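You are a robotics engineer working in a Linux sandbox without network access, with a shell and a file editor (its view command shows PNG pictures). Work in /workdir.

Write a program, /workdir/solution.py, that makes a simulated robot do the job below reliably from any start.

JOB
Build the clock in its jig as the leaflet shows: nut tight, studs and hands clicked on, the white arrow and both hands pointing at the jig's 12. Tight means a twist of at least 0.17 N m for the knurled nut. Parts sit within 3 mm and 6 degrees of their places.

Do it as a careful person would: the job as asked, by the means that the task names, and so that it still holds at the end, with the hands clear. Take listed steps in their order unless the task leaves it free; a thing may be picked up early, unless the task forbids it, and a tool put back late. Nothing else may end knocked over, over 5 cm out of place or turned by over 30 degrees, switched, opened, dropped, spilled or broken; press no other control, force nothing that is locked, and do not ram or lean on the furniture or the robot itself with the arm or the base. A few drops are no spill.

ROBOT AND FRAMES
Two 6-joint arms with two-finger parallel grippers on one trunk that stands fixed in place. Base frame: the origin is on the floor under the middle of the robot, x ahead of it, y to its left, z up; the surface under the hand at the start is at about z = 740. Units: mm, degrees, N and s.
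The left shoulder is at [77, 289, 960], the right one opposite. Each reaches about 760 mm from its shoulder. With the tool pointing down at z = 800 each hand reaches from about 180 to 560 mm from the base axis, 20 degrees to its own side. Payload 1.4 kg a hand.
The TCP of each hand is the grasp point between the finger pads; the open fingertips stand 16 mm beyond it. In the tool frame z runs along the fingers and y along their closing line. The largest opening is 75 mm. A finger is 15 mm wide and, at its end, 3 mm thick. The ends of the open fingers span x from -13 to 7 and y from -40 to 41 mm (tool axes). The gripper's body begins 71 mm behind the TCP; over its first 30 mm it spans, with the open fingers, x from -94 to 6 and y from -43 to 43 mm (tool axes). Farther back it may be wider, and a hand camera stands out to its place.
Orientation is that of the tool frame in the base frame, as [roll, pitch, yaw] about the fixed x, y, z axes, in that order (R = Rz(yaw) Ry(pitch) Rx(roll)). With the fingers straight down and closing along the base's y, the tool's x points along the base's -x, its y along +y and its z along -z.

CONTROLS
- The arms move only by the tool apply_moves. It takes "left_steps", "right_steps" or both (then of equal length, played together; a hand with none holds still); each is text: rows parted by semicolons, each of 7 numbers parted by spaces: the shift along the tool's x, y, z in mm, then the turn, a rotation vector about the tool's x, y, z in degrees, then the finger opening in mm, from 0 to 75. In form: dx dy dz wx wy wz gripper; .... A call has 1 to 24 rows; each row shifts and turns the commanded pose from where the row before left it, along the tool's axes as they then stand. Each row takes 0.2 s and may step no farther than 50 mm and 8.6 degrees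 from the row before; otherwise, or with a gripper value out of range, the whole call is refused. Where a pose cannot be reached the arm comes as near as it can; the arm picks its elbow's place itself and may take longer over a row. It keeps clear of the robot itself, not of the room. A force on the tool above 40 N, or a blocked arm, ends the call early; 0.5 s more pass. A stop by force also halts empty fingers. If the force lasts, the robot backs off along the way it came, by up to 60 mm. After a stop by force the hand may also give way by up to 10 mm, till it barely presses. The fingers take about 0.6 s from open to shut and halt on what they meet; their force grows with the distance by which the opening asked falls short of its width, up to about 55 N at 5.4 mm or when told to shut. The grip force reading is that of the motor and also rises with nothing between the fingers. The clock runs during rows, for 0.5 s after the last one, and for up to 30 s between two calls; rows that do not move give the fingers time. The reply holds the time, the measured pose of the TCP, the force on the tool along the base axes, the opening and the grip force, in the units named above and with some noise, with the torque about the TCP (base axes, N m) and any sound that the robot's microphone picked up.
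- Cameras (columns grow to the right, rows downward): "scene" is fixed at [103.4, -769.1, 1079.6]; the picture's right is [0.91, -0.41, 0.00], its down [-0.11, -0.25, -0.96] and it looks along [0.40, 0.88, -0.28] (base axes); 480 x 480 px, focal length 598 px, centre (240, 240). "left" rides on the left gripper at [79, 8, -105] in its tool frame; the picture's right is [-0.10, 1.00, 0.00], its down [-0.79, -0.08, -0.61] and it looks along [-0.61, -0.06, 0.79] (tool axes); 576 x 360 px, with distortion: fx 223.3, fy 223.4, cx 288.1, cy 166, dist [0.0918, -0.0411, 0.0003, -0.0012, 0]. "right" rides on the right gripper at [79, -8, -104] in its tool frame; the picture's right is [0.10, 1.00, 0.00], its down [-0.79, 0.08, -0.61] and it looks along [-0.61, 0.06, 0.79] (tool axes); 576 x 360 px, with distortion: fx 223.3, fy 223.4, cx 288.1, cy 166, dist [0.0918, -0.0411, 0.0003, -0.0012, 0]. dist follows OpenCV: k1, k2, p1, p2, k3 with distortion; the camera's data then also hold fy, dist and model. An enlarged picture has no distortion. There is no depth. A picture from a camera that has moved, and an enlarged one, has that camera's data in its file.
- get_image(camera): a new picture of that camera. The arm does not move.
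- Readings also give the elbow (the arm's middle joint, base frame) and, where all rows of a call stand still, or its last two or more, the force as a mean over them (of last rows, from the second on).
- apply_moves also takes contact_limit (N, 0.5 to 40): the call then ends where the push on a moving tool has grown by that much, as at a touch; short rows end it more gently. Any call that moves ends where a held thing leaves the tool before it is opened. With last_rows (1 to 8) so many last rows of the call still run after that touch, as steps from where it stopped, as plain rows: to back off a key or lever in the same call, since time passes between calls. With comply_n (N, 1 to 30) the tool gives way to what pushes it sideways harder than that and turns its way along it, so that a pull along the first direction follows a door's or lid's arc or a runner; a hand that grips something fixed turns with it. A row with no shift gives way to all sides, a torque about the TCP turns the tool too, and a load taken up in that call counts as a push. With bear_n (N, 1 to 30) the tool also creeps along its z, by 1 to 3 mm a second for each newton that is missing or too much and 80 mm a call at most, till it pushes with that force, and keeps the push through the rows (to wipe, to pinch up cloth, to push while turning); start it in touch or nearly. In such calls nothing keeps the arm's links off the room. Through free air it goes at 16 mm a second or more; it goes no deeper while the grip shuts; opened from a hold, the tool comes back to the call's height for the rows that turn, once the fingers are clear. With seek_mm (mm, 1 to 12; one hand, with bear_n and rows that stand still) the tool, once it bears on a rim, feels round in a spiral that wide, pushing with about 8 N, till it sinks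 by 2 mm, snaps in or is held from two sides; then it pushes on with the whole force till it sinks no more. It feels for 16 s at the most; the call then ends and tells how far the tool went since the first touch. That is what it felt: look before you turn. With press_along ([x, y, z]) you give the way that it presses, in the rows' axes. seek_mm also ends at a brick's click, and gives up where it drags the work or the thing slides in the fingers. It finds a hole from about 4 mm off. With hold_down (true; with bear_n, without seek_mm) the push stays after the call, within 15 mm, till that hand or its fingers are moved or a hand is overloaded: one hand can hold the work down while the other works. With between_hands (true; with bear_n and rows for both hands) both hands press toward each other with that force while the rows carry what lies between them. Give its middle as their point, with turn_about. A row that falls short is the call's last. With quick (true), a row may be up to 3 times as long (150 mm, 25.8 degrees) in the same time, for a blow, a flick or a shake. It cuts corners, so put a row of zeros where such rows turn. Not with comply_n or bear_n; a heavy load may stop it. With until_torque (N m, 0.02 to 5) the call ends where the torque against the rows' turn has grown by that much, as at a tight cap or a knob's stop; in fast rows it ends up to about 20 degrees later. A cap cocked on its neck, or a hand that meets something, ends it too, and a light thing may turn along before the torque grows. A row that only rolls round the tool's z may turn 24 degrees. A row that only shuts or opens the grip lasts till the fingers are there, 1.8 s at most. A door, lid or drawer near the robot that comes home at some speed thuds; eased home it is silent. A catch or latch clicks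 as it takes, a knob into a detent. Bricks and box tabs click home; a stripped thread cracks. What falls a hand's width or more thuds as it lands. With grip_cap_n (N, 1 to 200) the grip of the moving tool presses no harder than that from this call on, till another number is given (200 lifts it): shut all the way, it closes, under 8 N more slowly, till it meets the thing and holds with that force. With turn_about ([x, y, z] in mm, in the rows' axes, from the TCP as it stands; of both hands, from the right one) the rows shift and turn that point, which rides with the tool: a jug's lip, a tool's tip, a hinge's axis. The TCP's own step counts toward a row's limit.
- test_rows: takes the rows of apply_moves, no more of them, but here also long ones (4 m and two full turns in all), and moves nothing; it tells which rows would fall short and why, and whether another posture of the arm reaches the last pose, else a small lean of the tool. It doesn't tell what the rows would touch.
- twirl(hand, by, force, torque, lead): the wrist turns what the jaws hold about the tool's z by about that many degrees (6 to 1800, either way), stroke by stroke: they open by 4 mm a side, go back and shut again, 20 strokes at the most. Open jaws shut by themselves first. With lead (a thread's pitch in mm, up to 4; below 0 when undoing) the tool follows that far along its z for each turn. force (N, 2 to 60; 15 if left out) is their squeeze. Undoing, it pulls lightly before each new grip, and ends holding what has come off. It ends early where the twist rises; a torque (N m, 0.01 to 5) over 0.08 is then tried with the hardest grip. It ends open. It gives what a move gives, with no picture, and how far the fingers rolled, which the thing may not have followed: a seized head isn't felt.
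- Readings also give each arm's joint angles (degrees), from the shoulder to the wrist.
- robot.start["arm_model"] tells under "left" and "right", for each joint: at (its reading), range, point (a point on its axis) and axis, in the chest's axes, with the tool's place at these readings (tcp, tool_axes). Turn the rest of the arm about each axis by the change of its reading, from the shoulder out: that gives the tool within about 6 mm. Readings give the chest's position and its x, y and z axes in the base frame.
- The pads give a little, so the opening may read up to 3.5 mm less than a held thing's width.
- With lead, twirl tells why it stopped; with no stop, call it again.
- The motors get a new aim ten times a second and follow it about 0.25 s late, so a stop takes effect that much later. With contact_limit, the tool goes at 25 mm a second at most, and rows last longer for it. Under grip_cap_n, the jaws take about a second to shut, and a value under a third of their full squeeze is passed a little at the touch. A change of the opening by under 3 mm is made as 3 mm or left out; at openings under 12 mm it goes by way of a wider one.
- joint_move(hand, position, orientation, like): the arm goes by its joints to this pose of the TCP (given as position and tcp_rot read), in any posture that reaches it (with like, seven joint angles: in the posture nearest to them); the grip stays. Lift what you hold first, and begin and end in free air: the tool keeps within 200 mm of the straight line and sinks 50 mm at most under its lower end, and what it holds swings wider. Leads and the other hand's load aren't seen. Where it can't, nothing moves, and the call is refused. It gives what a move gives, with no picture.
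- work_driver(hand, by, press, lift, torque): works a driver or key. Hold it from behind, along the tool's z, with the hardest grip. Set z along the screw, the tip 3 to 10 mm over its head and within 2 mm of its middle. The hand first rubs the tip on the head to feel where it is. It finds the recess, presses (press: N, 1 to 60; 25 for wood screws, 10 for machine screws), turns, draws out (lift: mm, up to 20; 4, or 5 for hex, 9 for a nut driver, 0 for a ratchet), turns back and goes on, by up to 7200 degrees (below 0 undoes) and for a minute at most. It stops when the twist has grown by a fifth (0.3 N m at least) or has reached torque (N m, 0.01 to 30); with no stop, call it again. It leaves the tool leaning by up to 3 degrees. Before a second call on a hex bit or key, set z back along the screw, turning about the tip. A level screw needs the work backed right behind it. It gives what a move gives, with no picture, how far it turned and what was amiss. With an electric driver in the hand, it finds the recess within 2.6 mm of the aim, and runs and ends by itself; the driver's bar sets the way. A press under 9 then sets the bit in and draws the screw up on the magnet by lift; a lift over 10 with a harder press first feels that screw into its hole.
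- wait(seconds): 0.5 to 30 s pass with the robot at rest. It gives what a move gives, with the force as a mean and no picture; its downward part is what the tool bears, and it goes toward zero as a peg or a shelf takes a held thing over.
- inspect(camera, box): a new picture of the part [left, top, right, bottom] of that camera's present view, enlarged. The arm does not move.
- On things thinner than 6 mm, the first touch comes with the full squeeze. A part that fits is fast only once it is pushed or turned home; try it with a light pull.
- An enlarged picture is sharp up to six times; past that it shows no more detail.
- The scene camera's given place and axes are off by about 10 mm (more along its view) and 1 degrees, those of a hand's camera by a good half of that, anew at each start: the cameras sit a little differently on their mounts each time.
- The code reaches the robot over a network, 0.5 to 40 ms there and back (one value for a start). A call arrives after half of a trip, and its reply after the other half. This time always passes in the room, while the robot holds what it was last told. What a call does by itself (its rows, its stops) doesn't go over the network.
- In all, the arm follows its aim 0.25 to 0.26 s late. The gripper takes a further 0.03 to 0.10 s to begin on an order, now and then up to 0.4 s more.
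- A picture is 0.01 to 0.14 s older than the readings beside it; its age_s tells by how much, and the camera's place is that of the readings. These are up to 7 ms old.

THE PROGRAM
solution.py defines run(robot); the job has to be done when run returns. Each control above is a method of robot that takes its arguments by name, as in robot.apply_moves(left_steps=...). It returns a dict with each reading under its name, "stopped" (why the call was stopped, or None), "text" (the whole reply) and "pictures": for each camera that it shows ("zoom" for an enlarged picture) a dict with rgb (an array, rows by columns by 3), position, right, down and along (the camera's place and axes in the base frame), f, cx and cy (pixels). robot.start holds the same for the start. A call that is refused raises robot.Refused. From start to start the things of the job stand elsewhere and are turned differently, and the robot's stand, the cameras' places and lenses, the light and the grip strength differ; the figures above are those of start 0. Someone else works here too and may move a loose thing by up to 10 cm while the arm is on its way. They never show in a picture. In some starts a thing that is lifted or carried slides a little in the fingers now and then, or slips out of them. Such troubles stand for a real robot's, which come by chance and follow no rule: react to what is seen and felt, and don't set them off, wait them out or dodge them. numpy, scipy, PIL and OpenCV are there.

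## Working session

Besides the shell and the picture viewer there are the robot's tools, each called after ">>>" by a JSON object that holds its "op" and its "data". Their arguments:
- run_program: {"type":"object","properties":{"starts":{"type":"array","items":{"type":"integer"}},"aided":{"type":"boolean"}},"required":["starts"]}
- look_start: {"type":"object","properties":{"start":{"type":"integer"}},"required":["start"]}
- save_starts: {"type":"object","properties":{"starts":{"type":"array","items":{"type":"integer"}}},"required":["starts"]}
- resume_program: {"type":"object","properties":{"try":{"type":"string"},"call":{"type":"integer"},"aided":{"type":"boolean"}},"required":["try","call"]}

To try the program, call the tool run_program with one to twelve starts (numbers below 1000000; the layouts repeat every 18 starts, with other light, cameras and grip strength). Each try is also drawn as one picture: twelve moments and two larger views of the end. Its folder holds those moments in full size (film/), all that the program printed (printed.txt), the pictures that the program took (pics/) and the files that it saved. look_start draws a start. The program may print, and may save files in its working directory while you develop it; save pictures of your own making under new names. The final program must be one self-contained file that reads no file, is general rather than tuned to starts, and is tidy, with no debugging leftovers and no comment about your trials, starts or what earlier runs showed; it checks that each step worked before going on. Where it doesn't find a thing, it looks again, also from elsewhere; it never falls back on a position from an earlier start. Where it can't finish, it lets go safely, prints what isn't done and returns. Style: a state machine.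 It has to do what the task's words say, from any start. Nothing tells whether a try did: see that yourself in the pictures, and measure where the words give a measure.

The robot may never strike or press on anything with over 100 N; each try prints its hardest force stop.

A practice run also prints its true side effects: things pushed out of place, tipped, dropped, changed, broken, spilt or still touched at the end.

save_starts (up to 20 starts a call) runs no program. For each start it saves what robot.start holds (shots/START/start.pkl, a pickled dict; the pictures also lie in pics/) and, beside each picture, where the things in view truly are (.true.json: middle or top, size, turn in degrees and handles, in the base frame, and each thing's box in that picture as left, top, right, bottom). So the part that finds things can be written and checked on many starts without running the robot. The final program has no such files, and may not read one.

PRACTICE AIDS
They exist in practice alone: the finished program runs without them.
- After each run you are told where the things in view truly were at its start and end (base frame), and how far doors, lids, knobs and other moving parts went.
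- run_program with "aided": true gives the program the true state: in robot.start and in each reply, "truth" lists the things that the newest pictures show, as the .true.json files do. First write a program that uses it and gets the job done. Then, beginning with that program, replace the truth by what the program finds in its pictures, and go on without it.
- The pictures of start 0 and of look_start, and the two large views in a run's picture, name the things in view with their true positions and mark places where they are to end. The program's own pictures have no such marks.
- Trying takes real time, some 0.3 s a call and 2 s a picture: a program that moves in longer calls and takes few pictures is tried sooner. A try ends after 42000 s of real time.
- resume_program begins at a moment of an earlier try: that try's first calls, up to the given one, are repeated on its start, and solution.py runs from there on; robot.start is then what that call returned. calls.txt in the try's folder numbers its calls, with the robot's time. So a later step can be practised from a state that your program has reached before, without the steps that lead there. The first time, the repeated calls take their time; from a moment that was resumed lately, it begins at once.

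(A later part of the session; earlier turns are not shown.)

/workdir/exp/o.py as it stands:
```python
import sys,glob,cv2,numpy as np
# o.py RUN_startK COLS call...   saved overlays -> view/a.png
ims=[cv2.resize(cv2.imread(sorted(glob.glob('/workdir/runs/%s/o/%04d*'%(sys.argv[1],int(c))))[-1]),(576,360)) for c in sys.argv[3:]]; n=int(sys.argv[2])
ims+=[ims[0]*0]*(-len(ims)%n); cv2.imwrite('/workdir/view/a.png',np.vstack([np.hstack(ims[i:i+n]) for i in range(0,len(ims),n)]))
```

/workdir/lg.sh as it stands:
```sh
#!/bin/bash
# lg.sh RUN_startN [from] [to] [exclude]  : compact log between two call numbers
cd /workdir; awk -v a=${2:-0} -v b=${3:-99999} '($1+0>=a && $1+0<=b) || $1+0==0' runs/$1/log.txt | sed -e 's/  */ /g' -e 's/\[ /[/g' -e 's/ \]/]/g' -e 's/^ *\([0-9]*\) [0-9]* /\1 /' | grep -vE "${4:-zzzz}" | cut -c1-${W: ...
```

```bash
cd /workdir && grep -E "PRINT|Traceback" runs/072_start83/log.txt | head -40; ./lg.sh 072_start83 560 830 | cut -c1-220 | head -330
```

```text
 804  1245 PRINT Trying again: the face is not where it was.
 804  1245 PRINT QUARTER_STUDS: the face is not where it was.
 972  1389 PRINT Trying again: the right arm was stopped: stopped in row 2 (right hand): the held thing left the tool; the commanded pose is now the measured one.
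1096  1604 PRINT Trying again: the face is not where it was.
1102  1617 PRINT QUARTER_STUDS: the face is not where it was.
1376  1836 PRINT Trying again: the face is not where it was.
1383  1852 PRINT QUARTER_STUDS: the face is not where it was.
1391  1863 PRINT Not done: not all quarter studs are clicked on; not all hour studs are clicked on; the hour hand is not clicked on; the minute hand is not clicked on; the finished clock has not passed its check.
0 == checkpoint STATE SURVEY real 0 cpu 1
561 reach l [-0.5 0.9 -0.7] F [0.4 0.4 -0.8] gap 35.1
563 reach l [0.5 -0.3 0.7] F [0.9 -0.2 -0.6] gap 35.1
564 opening 0 l [398.8 146. 811.8] F [0.09 -0.34 0.02] gap 20.9
565 TURN 24 True 0.06
566 opening 36 l [398.1 146.5 810.5] F [0.66 0.03 1.05] gap 35.7
567 see refit FACE 0.93/0.53 [398.4 146.3 782.6] yaw 1.2 lean 0.0
570 reach l [0.3 -0.9 -1.7] F [2.2 -0.2 -0.7] gap 35.7
571 opening 0 l [397.3 144.4 809.4] F [-0.35 -0.03 0.1] gap 20.9
572 TURN 24 True 0.05
573 opening 36 l [397.7 147.1 808.7] F [0.08 0.23 0.44] gap 35.7
574 see refit FACE 0.93/0.53 [398. 146. 782.8] yaw 0.5 lean 0.1
577 reach l [-1.9 -0.3 0.2] F [0.5 -0.7 -0.5] gap 35.7
578 opening 0 l [396.4 145. 811.] F [-0.59 0.4 0.05] gap 20.9
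579 TURN 24 True 0.05
580 opening 36 l [399.3 147.1 810.2] F [0.49 0.23 0.72] gap 35.4
581 see refit FACE 0.93/0.54 [399.2 146. 782.7] yaw 0.6 lean 0.0
584 reach l [0.5 0.7 0.] F [-0.1 -1. 0.] gap 35.4
585 opening 0 l [398.4 146.1 811.] F [-0.25 0.04 0.09] gap 20.9
586 TURN 24 True 0.07
587 opening 36 l [398.2 145.9 810.2] F [-0.09 0.08 0.51] gap 35.4
588 see refit FACE 0.93/0.53 [398.8 145.9 782.8] yaw 0.1 lean 0.0
591 reach l [-1.3 -0.1 -0.8] F [0.4 0.1 0.3] gap 35.4
592 opening 0 l [397.8 144.7 810.8] F [0.04 -0.24 -0.07] gap 20.6
593 TURN 24 True 0.08
594 opening 36 l [399.1 146.8 810.] F [-0.96 0.31 0.33] gap 35.4
595 see refit FACE 0.93/0.53 [398.6 145.9 782.5] yaw 0.1 lean 0.1
598 reach l [0.9 -1.5 0.7] F [1.4 -0.5 -0.1] gap 35.4
599 opening 0 l [397.6 144.4 811.7] F [1.57 -0.78 0.39] gap 20.6
600 TURN 24 True 0.05
601 opening 36 l [398.2 147.1 810.3] F [0.63 -0.03 0.79] gap 35.1
602 see refit FACE 0.93/0.53 [398.4 145.6 782.7] yaw 0.1 lean 0.0
605 reach l [-1.1 1.1 -0.3] F [-0.2 -0.5 0.] gap 35.1
606 opening 0 l [397.4 146.4 810.7] F [-0.78 0.16 -0.23] gap 20.3
607 TURN 24 True 0.03
608 opening 36 l [399.1 146.5 809.9] F [0.32 0.02 0.48] gap 35.1
609 see refit FACE 0.93/0.53 [398.9 146.1 782.8] yaw -0.1 lean 0.0
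612 reach l [1.4 -1.3 -0.5] F [0.2 0. -1.6] gap 35.1
613 opening 0 l [398. 145. 810.7] F [0.25 -0.06 -0.07] gap 20.6
614 TURN 24 True 0.07
615 opening 36 l [399.2 146.8 809.7] F [0.62 -0.2 0.7] gap 35.1
616 see refit FACE 0.93/0.53 [399.1 146.6 782.7] yaw -0.8 lean 0.0
619 reach l [-0.5 0.6 -1.] F [-0.9 0.4 -0.5] gap 35.1
620 opening 0 l [397.8 145.7 810.] F [1.08 -0.52 -0.2] gap 20.3
621 TURN 24 True 0.04
622 opening 36 l [397.6 146.5 808.6] F [1.19 -0.53 0.25] gap 36.0
623 see refit FACE 0.94/0.53 [399.1 146. 783.] yaw -1.6 lean 0.0
625 == checkpoint STATE ARROW real 1422 cpu 69
628 see view_face FACE 0.92/0.90 [398.6 148.4 783.] yaw -1.2 lean 0.2
629 see view_face FACE 0.94/0.56 [398.3 148.5 783.1] yaw -1.2 lean 0.2
630 see refit JIG 0.84/0.32 [397.9 148.5 738.3] yaw 0.6 lean 0.1
630 INJIG [0.5 -0. 2.8 0.1 0. -1.8]
631 opening 0 l [344.7 156.4 982.1] F [0.05 -0.13 0.03] gap 0.0
634 reach l [-0.7 -0.8 -1.5] F [0.9 -0.6 -0.2] gap 0.0
635 settle nudge_face [2.4 -1. -0.] l [4.3 -0.9 3.4] F [-0.3 -0.2 0.8] gap 0.0
637 settle nudge_face [2.5 -0.8 -0.] l [4.9 2.5 3.] F [-0.9 0.3 0.9] gap 0.0
638 settle nudge_face [0 0 0] l [-1.8 1.9 0.5] F [-0.7 -0.8 -0.4] gap 0.0
642 see view_face FACE 0.92/0.92 [399.1 147.2 783.5] yaw 0.6 lean 0.1
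643 see view_face FACE 0.94/0.58 [398.9 147.3 783.6] yaw 0.6 lean 0.2
644 see refit JIG 0.84/0.32 [398.1 148. 738.9] yaw 0.6 lean 0.1
644 INJIG [0.8 -0.8 2.7 0. -0.1 0.]
647 reach l [-2.7 0.2 -1.5] F [-1. -0.1 0.8] gap 36.0
649 reach l [1.5 -0.4 -0.3] F [0.3 0.5 -0.3] gap 36.0
650 opening 0 l [399.3 147.2 810.7] F [-0.23 0.07 -0.18] gap 20.3
651 TURN 24 True 0.11
652 opening 36 l [398.7 146.7 810.2] F [-0.42 -0.2 0.09] gap 36.0
653 see refit FACE 0.94/0.53 [399.9 148.4 782.8] yaw 0.5 lean 0.1
656 reach l [-0.4 -0.3 0.7] F [-1.6 -0.3 -1.4] gap 36.0
657 opening 0 l [398.5 147. 811.7] F [-0.58 -0.2 0.16] gap 20.3
658 TURN 24 True 0.02
659 opening 36 l [399.3 147.1 810.7] F [0.27 0.13 1.07] gap 36.0
660 see refit FACE 0.94/0.54 [399.8 147.4 782.7] yaw 0.4 lean 0.1
663 reach l [1.6 -0. 0.] F [0.3 -0.6 -0.2] gap 36.0
664 opening 0 l [399.1 147.7 810.8] F [0.77 -0.48 0.18] gap 20.3
665 TURN 24 True 0.14
666 opening 36 l [398.9 146.2 809.8] F [0.02 -0.06 0.8] gap 36.0
667 see refit FACE 0.93/0.53 [400. 147.7 782.7] yaw 0.5 lean 0.1
670 reach l [-1. 0.7 -0.8] F [-1.2 0.4 0.5] gap 36.0
671 opening 0 l [398.1 147.3 810.4] F [-0.38 -0.02 0.06] gap 20.3
672 >> apply_moves stopped in row 8 (left hand): the torque grew by the amount asked; the commanded pose is now the measured one
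673 TURN 24 False -0.01
674 opening 36 l [398.7 146.9 809.9] F [0.03 -0.22 -0.3] gap 35.7
676 reach l [1.4 -0.3 1.] F [1.4 -0.1 0.4] gap 35.7
677 opening 0 l [398.9 147.1 811.5] F [0.75 -0.44 0.28] gap 20.9
678 TURN 1 True 0.37
680 opening 36 l [399.1 148.4 811.8] F [-0.54 -0.04 -0.32] gap 35.7
683 see refit FACE 0.93/0.54 [398.8 146.6 784.2] yaw -0.5 lean 0.1
684 see misfit NUT 0.63/0.97 [398.3 146.9 791.5] yaw -1.3 lean 0.1
684 MISFIT nut [-0.52 0.31 -0.74 -0.01 -0. -0.81]
684 == checkpoint STATE QUARTER_STUDS real 1640 cpu 72
684 == checkpoint install quarter stud real 1640 cpu 72
684 plan quarter stud [189. -54.3 745.1] y1 l0 l@[189. -54. 745.] h-19 t-10 > l@[400. 231. 788.] h-20 t-10 face
688 recognise quarter stud True 0.70/0.62/0.80 [190.2 -63.7 745.2] y1 l0.0
688 plan quarter stud [190.2 -63.7 745.2] y1 l0 l@[190. -64. 745.] h-19 t-10 > l@[400. 231. 788.] h-20 t-10 face
688 LEG quarter stud l0 l@[190. -64. 745.] h-19 t-10 > l@[400. 231. 788.] h-20 t-10 face
689 opening 30 l [199.9 9.3 899.] F [-0.36 0.09 0.05] gap 30.2
692 reach l [-1.5 0.3 -1.2] F [-1.5 3.4 0.1] gap 30.2
693 see look QUARTER_STUD 0.64/0.85 [191.9 -58. 745.4] yaw 0.6 lean 0.1
699 reach l [-1.4 -0.5 1.9] F [-0.6 0.4 1.4] gap 30.2
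700 see look QUARTER_STUD 0.00/0.00 [191.9 -58. 745.4] yaw 0.6 lean 0.0
701 opening 0 l [193. -59.8 766.7] F [0.06 -0.24 0.87] gap 15.4
702 opening 0 l [193. -59.7 766.7] F [-0.1 0.1 0.88] gap 14.8
706 reach l [-0.3 1.6 -1.8] F [2. -1. -0.7] gap 14.5
707 see look QUARTER_STUD 0.68/0.43 [401.6 231.1 803.4] yaw -0.1 lean 2.7
707 held vs plan [-2.7 -0.1 -1.3] [-0. 2.4 -0.]
708 see refit FACE 0.92/0.55 [398.2 147.4 783.7] yaw -0.6 lean 0.2
710 reach l [-0.3 0. 0.5] F [-0.9 -0.1 -0.3] gap 14.5
711 LOWER 1.3 l [-4. 0.3 -0.2] F [-1.2 0.5 0.5] gap 14.5
712 see look QUARTER_STUD 0.76/0.45 [394.5 232. 790.7] yaw -0.7 lean 1.4
712 held vs plan [-1.7 -0.1 -2.6] [0.1 2.7 -0.]
713 see refit FACE 0.92/0.53 [398. 147.1 782.5] yaw -0.7 lean 0.1
713 SEEN [0.9 4.6 2.1] 
714 stir l [-2.1 -1.9 -4.9] F [-0.8 0.5 0.2] gap 14.5
715 see look QUARTER_STUD 0.77/0.44 [395.9 229.9 790.5] yaw -0.6 lean 1.0
715 held vs plan [-1.1 -0.1 -3.6] [0. 3.4 -0.]
716 see refit FACE 0.92/0.53 [398.1 147.1 783.3] yaw -0.6 lean 0.1
716 SEEN [-1.2 3.3 1.1] 
716 FELT quarter stud True
717 settle press [0 0 -7] l [-1.3 -1.3 -3.] F [-1.1 -0.8 5.2] gap 14.5
718 settle press [0 0 -11] l [-0.9 -1.2 -3.9] F [1.9 0. 8.2] gap 14.5
719 settle press [0 0 -15] l [-0.7 -1. -4.9] F [1.9 -0.8 11.9] gap 14.8
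720 settle press [0 0 -19] l [-1.2 -1.6 -5.6] F [-1.2 1.5 13.] gap 14.8
721 settle press [0 0 -23] l [-1.3 -1.4 -6.1] F [-0.3 0.3 16.6] gap 14.8
724 opening 30 l [395.1 230.4 806.7] F [-0.71 0.68 -0.44] gap 29.6
726 see refit FACE 0.92/0.58 [397.7 145.6 784.5] yaw -0.7 lean 0.2
727 see misfit QUARTER_STUD 0.30/1.00 [398.5 229.1 789.1] yaw 89.1 lean 0.2
730 see refit FACE 0.92/0.70 [397.8 146.5 783.2] yaw -0.6 lean 0.1
731 see misfit QUARTER_STUD 0.69/0.69 [398.6 230.4 786.4] yaw 89.6 lean 0.1
731 MISFIT quarter stud [-0.13 0.03 -2.86 0. -0. 0.19]
731 MISFIT quarter stud [-0.13 0.03 -2.86 0. -0. 0.19]
732 opening 30 l [366. 230. 889.9] F [-0.34 0.08 -0.21] gap 29.9
735 reach l [-0.2 0.3 -1.] F [0.5 -0.5 0.8] gap 29.9
736 see refit FACE 0.92/0.57 [398.3 147.1 783.4] yaw -0.5 lean 0.1
739 reach l [-0.4 -0.4 -0.1] F [0.5 -0.5 0.5] gap 29.9
740 opening 0 l [401.1 229.5 810.8] F [-0.83 0.27 0.14] gap 15.1
741 opening 0 l [401.2 229.5 810.8] F [-0.91 0.09 -0.07] gap 14.5
742 settle press [0 0 -7] l [1.6 -0.6 0.1] F [1.6 -0.7 6.5] gap 14.5
743 settle press [0 0 -11] l [1.6 0. -1.3] F [-1.2 0. 9.5] gap 14.5
744 settle press [0 0 -15] l [1.8 -0.1 -1.9] F [0.8 -0.1 12.1] gap 14.5
745 settle press [0 0 -19] l [1.7 -0.9 -2.8] F [-0.7 0.3 14.6] gap 14.5
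746 settle press [0 0 -23] l [1.7 -1.2 -3.5] F [3.3 0.1 18.2] gap 14.5
747 settle press [0 0 -27] l [1.1 -1.2 -5.9] F [1.7 -0.2 20.3] gap 14.5
748 settle press [0 0 -31] l [0.7 -0.2 -8.2] F [0.3 0. 23.] gap 14.8
751 opening 30 l [400.5 231.9 806.9] F [-0.32 -0.14 -0.02] gap 29.6
753 see refit FACE 0.92/0.58 [398.8 148.3 784.4] yaw -0.1 lean 0.2
754 see misfit QUARTER_STUD 0.30/1.00 [398.9 232.2 791.4] yaw 89.7 lean 0.2
757 see refit FACE 0.92/0.70 [398.3 147.4 783.3] yaw -0.1 lean 0.1
758 see misfit QUARTER_STUD 0.45/0.69 [398.6 232.1 786.9] yaw 90.0 lean 0.1
758 MISFIT quarter stud [0.73 -0.12 -2.44 -0. 0. 0.09]
758 MISFIT quarter stud [0.73 -0.12 -2.44 -0. 0. 0.09]
758 plan quarter stud [398.5 231.4 788.] y90 l0 l@[399. 231. 788.] h30 t10 > l@[399. 231. 788.] h30 t10 face
759 opening 30 l [364.9 231.2 891.1] F [-0.21 0.11 0.04] gap 29.9
762 reach l [-1.7 -0.1 -0.7] F [-0.1 -0.2 -1.] gap 29.9
763 see refit FACE 0.92/0.42 [398.8 147.2 783.2] yaw -0.0 lean 0.1
764 reach l [0.5 0.3 -0.4] F [0.2 0.4 -0.1] gap 29.9
765 opening 0 l [398.5 231.3 810.6] F [-0.44 0.14 -0.04] gap 16.5
766 opening 0 l [398.3 231.4 810.5] F [-0.81 -0.11 0.] gap 14.5
767 settle press [0 0 -7] l [-1. 1.3 -0.4] F [-1.7 0.6 5.3] gap 14.5
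768 settle press [0 0 -11] l [-1.2 1.3 -1.5] F [-1.1 0.1 10.5] gap 14.5
769 settle press [0 0 -15] l [-1.4 2.2 -2.2] F [1.1 0.4 14.] gap 14.5
770 settle press [0 0 -19] l [-1.6 1.9 -3.] F [-1.9 -0.7 16.5] gap 14.5
771 settle press [0 0 -23] l [-1.9 1.6 -3.7] F [1.4 2.1 19.2] gap 14.5
772 settle press [0 0 -27] l [-1.9 3.2 -5.7] F [0.1 -0.5 21.9] gap 14.5
773 settle press [0 0 -31] l [-4.4 3.1 -9.4] F [0.1 0.7 23.8] gap 14.8
776 opening 30 l [396.4 232.3 807.1] F [-1. 0.34 -0.26] gap 29.6
778 see refit FACE 0.91/0.44 [398.5 145.8 783.5] yaw 0.1 lean 0.2
779 see misfit QUARTER_STUD 0.20/1.00 [398.2 230.1 789.4] yaw 90.1 lean 0.2
782 see refit FACE 0.92/0.68 [398.2 147.4 783.] yaw 0.2 lean 0.0
783 see misfit QUARTER_STUD 0.77/1.00 [397.8 230.8 786.9] yaw 90.2 lean 0.0
783 MISFIT quarter stud [-0.53 0.1 -2.06 -0. -0. 0.02]
783 MISFIT quarter stud [-0.53 0.1 -2.06 -0. -0. 0.02]
783 plan quarter stud [397.9 231.4 788.] y-270 l0 l@[398. 231. 788.] h-70 t10 > l@[398. 231. 788.] h-70 t10 face
784 opening 30 l [371.1 230. 889.6] F [0.03 0.11 -0.25] gap 29.9
787 reach l [-1.9 0. 0.3] F [1.9 -0.5 0.1] gap 29.9
788 see refit FACE 0.89/0.61 [399.3 148.2 783.3] yaw 0.3 lean 0.1
789 reach l [-0.5 0.4 -0.9] F [-1.2 0. 0.4] gap 29.9
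790 opening 0 l [398.4 233.2 810.4] F [-0.37 -0.04 -0.19] gap 16.2
791 opening 0 l [398.5 233.2 810.5] F [-0.44 0.17 0.04] gap 14.5
792 settle press [0 0 -7] l [-0.5 1.4 0.3] F [0. -0.6 5.6] gap 14.5
793 settle press [0 0 -11] l [-0.7 1.5 -1.9] F [0.8 0.3 9.5] gap 14.5
794 settle press [0 0 -15] l [-1.1 2.5 -3.] F [-1.6 -0.7 10.8] gap 14.5
795 settle press [0 0 -19] l [-4.8 5.6 -12.2] F [1.4 1.7 10.9] gap 14.5
796 settle press [0 0 -23] l [-13.6 16.9 -19.9] F [2. 4.1 10.5] gap 14.5
797 settle press [0 0 -27] l [-14.6 17.6 -21.2] F [0.6 5. 14.] gap 14.5
798 settle press [0 0 -31] l [-15.3 18.7 -22.6] F [1.9 6.2 15.8] gap 14.5
801 opening 30 l [392.6 246.1 802.3] F [-0.06 0.02 0.59] gap 29.6
803 see refit FACE 0.28/0.56 [407.9 148.4 782.7] yaw -0.0 lean 0.3
804 see refit FACE 0.27/0.56 [407.8 148.5 782.7] yaw 0.0 lean 0.2
804 PRINT Trying again: the face is not where it was.
804 PRINT QUARTER_STUDS: the face is not where it was.
806 opening 42 l [390.2 246.9 829.6] F [-0.25 -0.3 0.17] gap 41.5
811 opening 47 r [232.1 -472.4 990.1] F [-0.38 0.4 -0.34] gap 47.0
815 see discover TRAY 0.78/0.86 [265.4 -150.7 739.6] yaw 1.7 lean 0.2
816 see discover TRAY 0.75/0.84 [265.1 -150.8 739.4] yaw 1.8 lean 0.1
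821 see discover JIG 0.81/0.39 [398.8 146.7 737.7] yaw 0.4 lean 0.3
822 see discover JIG 0.75/0.34 [398.2 146.8 738.2] yaw 0.4 lean 0.0
825 see view_face FACE 0.68/0.98 [392.6 162.3 788.8] yaw 6.4 lean 1.2
826 see view_face FACE 0.81/0.63 [392.3 163. 792.3] yaw 6.8 lean 0.2
826 == checkpoint STATE PARTS real 2058 cpu 79
```

```bash
cd /workdir && python3 exp/o.py 072_start83 3 715 727 731 758 783 803
```

```text
(no output)
```

View /workdir/view/a.png

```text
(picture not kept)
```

```bash
cd /workdir && cat src/face.py src/job.py
```

```text
# ---------------------------------------------------------------- the face

def rim_grasp(side, skew):
    """The tool's pose against the face when it holds the rim that far askew, with the camera to this side."""
    return shift(-84, 0, FACE_TOP / 2) @ rz(skew) @ ry(90) @ rz(90 * side)


def view_face(cell, arm):
    """Looks at the face from above till its arrow shows; returns its pose as seen."""
    face, shape = cell.face, cell.face.figure()
    for turn, tilt in ((0, -10), (45, 0), (-45, 0), (80, 10), (-80, 10)):
        cell.face_toward(arm, at(face.pose), 340, turn, tilt)
        view = cell.look(arm, FACE, face.pose, 50, face)
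        match = locate(view, shape, [face.pose @ rz(wrap(yaw, 30)) for yaw in range(0, 30, 3)], 110, [10, 10, 5, 3, 3, 3])
        view = cell.look(arm, FACE, match.pose, -25, face)
        pose, contrast = view.facing(fit(view, shape, match.pose, [5, 5, 5, 3, 3, 3]).pose, ARROW, 30, 0.75)
        match = best_of([fit(view, shape, match.pose if face.studs() else pose, [5, 5, 5, 3, 3, 3])])
        if match.score > 0.5 and (contrast > 12 or face.studs()):
            face.move(level(match.pose, face.pose[2, 3]))
            return match.pose
    raise Trouble('the arrow of the face is not to be seen')


class FaceCarrier:
    """Carries the face by its rim in the left hand, while the right camera guides it onto the shaft."""

    def __init__(self, cell, movement):
        self.cell, self.arm, self.movement = cell, cell.left, movement
        self.held = self.way_in = self.way_out = None

    def best_hold(self, centre, grasp, back, pitches, gap, lift):
        """The best heading and pitch at which the hand can hold the face there, come, go and lift."""
        cell, arm, found = self.cell, self.arm, []
        for heading, (rank, pitch) in itertools.product(range(-140, 141, 4), enumerate(pitches)):
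            frame = shift(*centre) @ rz(heading)
            on_stand = centre[2] < TABLE + STAND_TOP + 10
            pose = frame @ (shift(-84) @ ry(pitch) @ shift(84) if on_stand else ry(pitch)) @ grasp
            poses = np.array([pose, pose @ back, raised(pose, lift), raised(pose @ back, 70)])
            space = room(arm.solve_roughly(poses)).min()
            if space > 2 and (on_stand or heading < 25):
                found.append((min(space, 16) - 1.5 * rank - abs(heading + 40) / 40, poses))
        for merit, poses in sorted(found, key=lambda entry: -entry[0]):
            if all(cell.free(arm, pose, gap, 3, [cell.face]) for pose in poses):
                return merit, poses[0]
        return -np.inf, SAME

    def plan(self):
        """Chooses the grasp, a straight one if there is any; returns its poses at the stand and at the jig."""
        face, shaft = self.cell.face.pose, apply(self.movement.pose, THREAD_TOP * UP)
        for skews in ((0,), (-15, 15), (-30, 30), (-45, 45)):
            ways = []
            for side, skew in itertools.product(BOTH, skews):
                grasp, outward = rim_grasp(side, skew), -rz(-np.clip(3 * skew, -45, 45))[:3, 0]
                way_in = shift(z=-42 - abs(skew) / 5)
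                way_out = inverse(grasp) @ shift(*outward * (48 + abs(skew) / 3)) @ grasp
                first, take = self.best_hold(at(face), grasp, way_in, (14, 11, 17, 8, 20, 23, 26, 30), 26, 130)
                second, leave = self.best_hold(shaft, grasp, way_out, (6, 8, 4, 10, 12), 14, 80)
                held = inverse(grasp) @ rz(skew + yaw_of(face) - bearing(take[:, 2]))
                ways.append((first + second, held, way_in, way_out, take, leave))
            merit, self.held, self.way_in, self.way_out, take, leave = max(ways, key=lambda way: way[0])
            if merit > -np.inf:
                return take, leave
        raise Trouble('no grasp brings the face to the jig')

    def watch(self):
        """Sees with the right camera where the face truly hangs."""
        if not 4 < self.arm.gap < 8:
            raise Lost('the face is not between the fingers')
        guess = self.arm.pose() @ self.held
        view = self.cell.right.look(at(guess), 190)
        view.cover(gripper(6), self.arm.pose(), 4)
        match = locate(view, FACE, [guess @ rz(yaw) for yaw in (0, -4, 4, -8, 8, -12, 12)], 30, [5, 5, 5, 3, 3, 3])
        match = fit(view, FACE, match.pose, [5, 5, 5, 3, 3, 3], (14, 10, 7, 5, 3, 2, 2))
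        if match.score < 0.42:
            raise Trouble('the right camera does not make out the face')
        self.held = inverse(self.arm.pose()) @ match.pose

    def take(self, pose):
        cell, arm = self.cell, self.arm
        arm.opening = 26
        cell.take_to(arm, raised(pose @ self.way_in, 25))
        arm.reach(pose @ self.way_in, tries=1)
        before = cell.face.pose
        pose = cell.refit(arm, cell.face, 14) @ inverse(before) @ pose
        arm.reach(pose @ self.way_in, 3, 2, 2)
        arm.glide(pose, 6)
        arm.settle(pose, swings=5)
        arm.set_opening(0, grip_cap_n=200)
        if not 4 < arm.gap < 8:
            raise Lost('the fingers missed the face')
        arm.load = cell.face

    def carry(self, pose):
        arm = self.arm
        arm.glide(raised(arm.pose(), TABLE + 170 - arm.pose()[2, 3]), 8)
        goal = arm.solve(pose)
        arm.travel(list(np.linspace(arm.aim, goal, 3 + int(np.abs(goal - arm.aim).max() / 3))))

    def thread(self, pose, shaft):
        """Lowers the face over the shaft till it sits on the thread."""
        arm = self.arm

        def over(height):
            return shift(*apply(shaft, height * UP) - at(pose @ self.held)) @ pose

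        def offset():
            self.watch()
            return apply(inverse(shaft), at(arm.pose() @ self.held))

        arm.reach(raised(pose, 45), tries=1)
        self.watch()
        for _ in range(4):
            for _ in range(4):
                arm.reach(over(PIN_TOP + 8), 1, 3, 2)
                if np.hypot(*offset()[:2]) < 1.4:
                    break
            arm.settle(over(THREAD_TOP + 2))
            if offset()[2] < PIPE_TOP + 3:
                arm.settle(over(THREAD_TOP - 6), (0, 0, -1))
                if offset()[2] > THREAD_TOP - 2:
                    arm.stir(over(THREAD_TOP - 4), 1, 2)
                return
        raise Trouble('the face does not go onto the shaft')

    def let_go(self):
        arm = self.arm
        arm.relax()
        if arm.load:
            self.cell.face.pose, arm.load = level(arm.pose() @ self.held, TABLE + STAND_TOP), None
        arm.set_opening(14)
        arm.glide(arm.pose() @ self.way_out, 4)
        arm.glide(raised(arm.pose(), 80))

    def transfer(self):
        cell, right, movement = self.cell, self.cell.right, self.movement
        take, leave = self.plan()
        cell.face_toward(right, apply(movement.pose, 40 * UP), 400, 30, 20)
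        shaft = cell.refit(right, movement)
        try:
            self.take(take)
            self.carry(raised(leave, 80))
            self.thread(leave, shaft)
        except Trouble:
            if self.arm.load and self.arm.gap > 4:
                self.carry(raised(take, 130))
                self.arm.glide(raised(take, 15), 6)
            raise
        finally:
            self.let_go()


def nudge_face(cell, turn):
    """Turns the face on its shaft by drawing the side of the shut fingers along its rim."""
    arm, centre, ways = cell.left, shift(*at(cell.face.pose)), []
    angles = np.linspace(-turn / 2, turn / 2, 4 + int(abs(turn) / 3))
    for middle, heading, tilt in itertools.product(range(0, 360, 10), (90, -90), (0, 15, 30)):
        finger = pinch((104.5, 0, -4), heading, tilt)
        space = room(arm.solve_roughly(np.array([centre @ rz(middle + a) @ finger for a in angles[[0, -1]]]))).min()
        ways.append((min(space, 25) - tilt / 2 - apart(at(centre @ rz(middle) @ finger), at(arm.foot)) / 50, middle, finger))
    for _, middle, finger in sorted(ways, key=lambda way: -way[0]):
        frames = [centre @ rz(middle + angle) for angle in angles]
        if all(cell.free(arm, frame @ shift(5) @ finger, 0, 8, [cell.face]) for frame in frames[::2] + frames[-1:]):
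            break
    else:
        raise Trouble('the fingers do not get at the rim of the face')
    pushes = [-2.6 * frame[:3, 0] for frame in frames]
    arm.set_opening(0, grip_cap_n=20)
    cell.go(arm, frames[0] @ shift(10, 0, 30) @ finger)
    arm.reach(frames[0] @ shift(6) @ finger, 2, 2, 2)
    arm.settle(frames[0] @ finger, pushes[0], 4)
    path = [arm.solve(frame @ finger) + arm.bias for frame in frames]
    swing = arm.swing(path[0]) / 2
    arm.send([joints + arm.lean(joints, push) + swing * (-1) ** i for i, (joints, push) in enumerate(zip(path, pushes))])
    arm.settle(frames[-1] @ finger, pushes[-1], 4)
    arm.settle(frames[-1] @ shift(10) @ finger, swings=2)
    arm.glide(frames[-1] @ shift(10, 0, 60) @ finger)


# ---------------------------------------------------------------- the nut

SNUG, TIGHT = 0.25, 0.33    # N m; twice what is asked, as the reading holds some friction
NUT_SEAT = shift(z=FACE_TOP + 2)


class NutDriver:
    """Screws the nut down with the fingers, stroke by stroke."""

    def __init__(self, cell, nut):
        self.cell, self.nut = cell, nut
        nut.pose = cell.face.pose @ NUT_SEAT
        self.arm, self.poses = self.best_stroke(at(nut.pose) + 4 * UP)

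    def best_stroke(self, point):
        """The arm and the poses of the longest easy stroke, clockwise round the nut."""
        ways = []
        for arm, tilt in itertools.product(self.cell.arms, range(0, 46, 5)):
            headings = bearing(point - at(arm.foot)) + np.arange(120, -121, -7.5)
            poses = np.array([pinch(point, heading, tilt) for heading in headings])
            easy = room(arm.solve_roughly(poses)) > 5
            easy[easy] = [self.cell.free(arm, pose, NUTS.opening, 2, [self.nut]) for pose in poses[easy]]
            for good, run in itertools.groupby(range(len(poses)), key=lambda i: easy[i]):
                run = list(run)
                spare = max(0, len(run) - 25) // 2
                ways += [(min(len(run), 25) - abs(tilt - 10) / 5, arm, poses[run[spare:spare + 25]])] * int(good)
        if not ways:
            raise Trouble('no hand gets at the nut')
        return max(ways, key=lambda way: way[0])[1:]

    def grip(self):
        """Takes hold of the nut at the beginning of the stroke."""
        arm = self.arm
        now = np.abs(self.poses - arm.pose())[:, :3, :3].sum(axis=(1, 2)).argmin()
        arm.send([arm.solve(pose) + arm.bias for pose in self.poses[now::-1]])
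        arm.reach(self.poses[0], 2, 2.5)
        arm.set_opening(0, grip_cap_n=25)
        if abs(arm.gap - NUTS.width) > 3:
            raise Trouble('the fingers missed the nut')

    def turn(self, poses, **options):
        """Turns the nut through these poses; tells whether it went all the way."""
        arm = self.arm
        path = [arm.solve(pose) + arm.bias for pose in poses]
        try:
            arm.send([joints + arm.lean(joints, (0, 0, -2)) for joints in path], grip_cap_n=200, **options)
        except Trouble:
            return False
        return True

    def stroke(self):
        """Turns the nut on; where it resists, feels in small steps whether it is tight."""
        arm, twist = self.arm, 0
        self.grip()
        if not self.turn(self.poses[1:], until_torque=SNUG):
            arm.set_opening(NUTS.opening)
            self.grip()
            for pose in self.poses[1:7]:
                if twist > TIGHT or not self.turn([pose]):
                    break
                twist = arm.torque[2]
            arm.relax()
        arm.set_opening(NUTS.opening)
        return twist > TIGHT

    def screw(self):
        """Goes on till the nut is tight, which it tells, or till the loose face has crept off the 12."""
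        cell, arm, middle = self.cell, self.arm, self.poses[len(self.poses) // 2]
        arm.opening = NUTS.opening
        cell.go(arm, raised(middle, HOVER))
        arm.reach(middle, tries=1)
        for _ in range(round(2700 / 7.5 / len(self.poses))):
            tight = self.stroke()
            if tight or not -2 < yaw_of(inverse(cell.jig.pose) @ cell.refit(arm, cell.face, 8, (0, -3, 3))) < 3.5:
                break
        arm.relax()
        arm.glide(raised(arm.pose(), HOVER), 7)
        return tight


# ---------------------------------------------------------------- the state machine

class State(enum.Enum):
    """The steps in the leaflet's order; each value says what is undone as long as the step is."""
    SURVEY = 'the table is not surveyed'
    PARTS = 'the parts are not found'
    MOVEMENT = 'the movement is not in its nest'
    GASKET = 'the gasket is not on the shaft'
    FACE = 'the face is not on the shaft'
    ARROW = "the arrow does not point at the jig's 12"
    WASHER = 'the washer is not on the shaft'
    NUT = 'the nut is not on the thread'
    TIGHTEN = 'the nut is not tight'
    QUARTER_STUDS = 'not all quarter studs are clicked on'
    HOUR_STUDS = 'not all hour studs are clicked on'
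    HOUR_HAND = 'the hour hand is not clicked on'
    MINUTE_HAND = 'the minute hand is not clicked on'
    CHECK = 'the finished clock has not passed its check'
    DONE = None


class Job:
    """Runs each state till it has seen that its step worked; after trouble it recovers and tries again."""

    TRIES = 5

    def __init__(self, robot):
        self.robot, self.cell = robot, Cell(robot)
        self.fitter = Fitter(self.cell)
        self.state, self.seated = State.SURVEY, {}

    def run(self):
        order, failures = list(State), collections.Counter()
        while self.state is not State.DONE and failures[self.state] < self.TRIES:
            try:
                if failures[self.state]:
                    self.recover()
                getattr(self, self.state.name.lower())()
                self.state = order[order.index(self.state) + 1]
            except (Trouble, self.robot.Refused) as trouble:
                print(f'{self.state.name}: {trouble}.')
                failures[self.state] += 1
        self.withdraw()
        undone = [state.value for state in order[order.index(self.state):-1]]
        print(f"Not done: {'; '.join(undone)}." if undone else 'The clock is built.')

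    def withdraw(self):
        """Lets go of whatever the hands hold and takes them clear of the work."""
        for arm in sorted(self.cell.arms, key=lambda arm: arm.pose()[2, 3]):
            try:
                arm.anchor()
                arm.load = None
                arm.set_opening(arm.gap + 12)
                arm.glide(over(arm.pose()))
                self.cell.park(arm)
            except (Trouble, self.robot.Refused) as trouble:
                print(f'While withdrawing: {trouble}.')

    def recover(self):
        """Clears the hands and finds everything anew."""
        cell = self.cell
        self.withdraw()
        if self.state is not State.SURVEY:
            for arm, thing in ((cell.right, cell.tray), (cell.left, cell.jig)):
                thing.move(level(discover(cell, arm, thing.name, at(thing.pose), thing)[1].pose, TABLE))
            view_face(cell, cell.left)
            cell.things = [thing for thing in cell.things if not isinstance(thing, Part) or thing.seated]
            self.parts()

    def mount(self, kind, base, height):
        if kind not in self.seated:
            place = rz(yaw_of(self.cell.jig.pose) - yaw_of(base.pose)) @ shift(z=height)
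            self.seated[kind] = self.fitter.install(kind, base, [place])

    def mount_studs(self, kind, hours):
        face = self.cell.face
        while empty := [hour for hour in hours if hour not in self.seated]:
            part = self.fitter.install(kind, face, [FACE_HOLES[hour] for hour in empty])
            self.seated[min(empty, key=lambda hour: apart(at(face.pose @ FACE_HOLES[hour]), at(part.pose)))] = part
        self.make_fast()

    def clicked_parts(self):
        """The studs and hands on the clock, each with how it is seen to lie against its seat."""
        cell = self.cell
        steps = {part: None for part in cell.face.mounted if part.kind.snaps}
        for turn in SIDES:
            if unseen := [part for part, step in steps.items() if step is None]:
                cell.face_toward(cell.left, at(cell.face.pose), 260, turn, 10)
            for part in unseen:
                steps[part] = self.fitter.misfit(cell.left, part, cell.face, inverse(cell.face.pose) @ part.pose)
        return steps.items()

    def make_fast(self):
        """If a part has been heard to pop loose, presses the parts home again, the highest first."""
        face = self.cell.face

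        def loose():
            return sum(part.kind.snaps for part in face.mounted) > self.cell.snaps()

        if loose():
            heights = {part: step[2] for part, step in self.clicked_parts() if step is not None}
            for part in sorted(heights, key=heights.get, reverse=True):
                if loose():
                    self.fitter.press_home(part, face)

    def face_in_jig(self):
        """The step from the face's place in the jig to where it is seen."""
        cell = self.cell
        face = view_face(cell, cell.left)
        jig = cell.refit(cell.left, cell.jig, 20, range(-12, 13, 3))
        cell.face.move(level(face, cell.face.pose[2, 3]))
        return to_step(inverse(raised(jig, POST_TOP)) @ face)

    def survey(self):
        survey(self.cell)

    def parts(self):
        for _ in range(3):
            self.fitter.finder.search_missing(apply(self.cell.tray.pose, [160, -180, 0]), 8)

    def movement(self):
        self.mount(MOVEMENTS, self.cell.jig, PLATE_TOP)

    def gasket(self):
        self.mount(GASKETS, self.seated[MOVEMENTS], CASE_TOP)

    def face(self):
        cell, movement = self.cell, self.seated[MOVEMENTS]
        if apart(at(view_face(cell, cell.left)), at(cell.jig.pose)) > 8:
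            FaceCarrier(cell, movement).transfer()
        step = self.face_in_jig()
        if np.abs(step[:3]).max() > 7 or lean_of(from_step(step)) > 2:
            raise Trouble('the face does not lie on the posts')
        cell.face.pose = level(cell.face.pose, TABLE + POST_TOP)
        movement.move(shift(*(at(cell.face.pose) - at(movement.pose))[:2]) @ movement.pose)
        cell.jig.mounted, cell.face.mounted = [cell.face], [movement]

    def arrow(self):
        """Leaves the arrow a little short of the 12, as the nut draws the face along."""
        for _ in range(10):
            short = yaw_of(from_step(self.face_in_jig())) - 1
            if abs(short) < 1.3:
                return
            nudge_face(self.cell, -np.clip(1.1 * short + np.sign(short), -60, 60))
        if abs(self.face_in_jig()[5]) > 5:
            raise Trouble('the face does not turn to the 12')

    def washer(self):
        self.mount(WASHERS, self.cell.face, FACE_TOP)

    def nut(self):
        self.mount(NUTS, self.cell.face, FACE_TOP + 8)

    def tighten(self):
        for _ in range(10):
            driver = NutDriver(self.cell, self.seated[NUTS])
            if driver.screw():
                step = self.fitter.misfit(driver.arm, driver.nut, self.cell.face, NUT_SEAT)
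                if step is None or step[2] < 2:
                    return
            self.arrow()
        raise Trouble('the nut does not get tight')

    def quarter_studs(self):
        self.mount_studs(QUARTER_STUDS, range(0, 12, 3))

    def hour_studs(self):
        self.mount_studs(HOUR_STUDS, [hour for hour in range(12) if hour % 3])

    def hour_hand(self):
        self.mount(HOUR_HANDS, self.cell.face, 19)
        self.make_fast()

    def minute_hand(self):
        self.mount(MINUTE_HANDS, self.cell.face, 28)
        self.make_fast()

    def check(self):
        turn = self.face_in_jig()[5]
        if abs(turn) > 6:
            raise Trouble(State.ARROW.value)
        for part, step in self.clicked_parts():
            if step is None:
                raise Trouble(f'one {part.name} is not seen in its place')
            if part.kind.pointed and abs(turn + yaw_of(inverse(self.cell.face.pose) @ part.pose) + step[5]) > 6:
                raise Trouble(f'the {part.name} does not point at the 12')


def run(robot):
    Job(robot).run()
```

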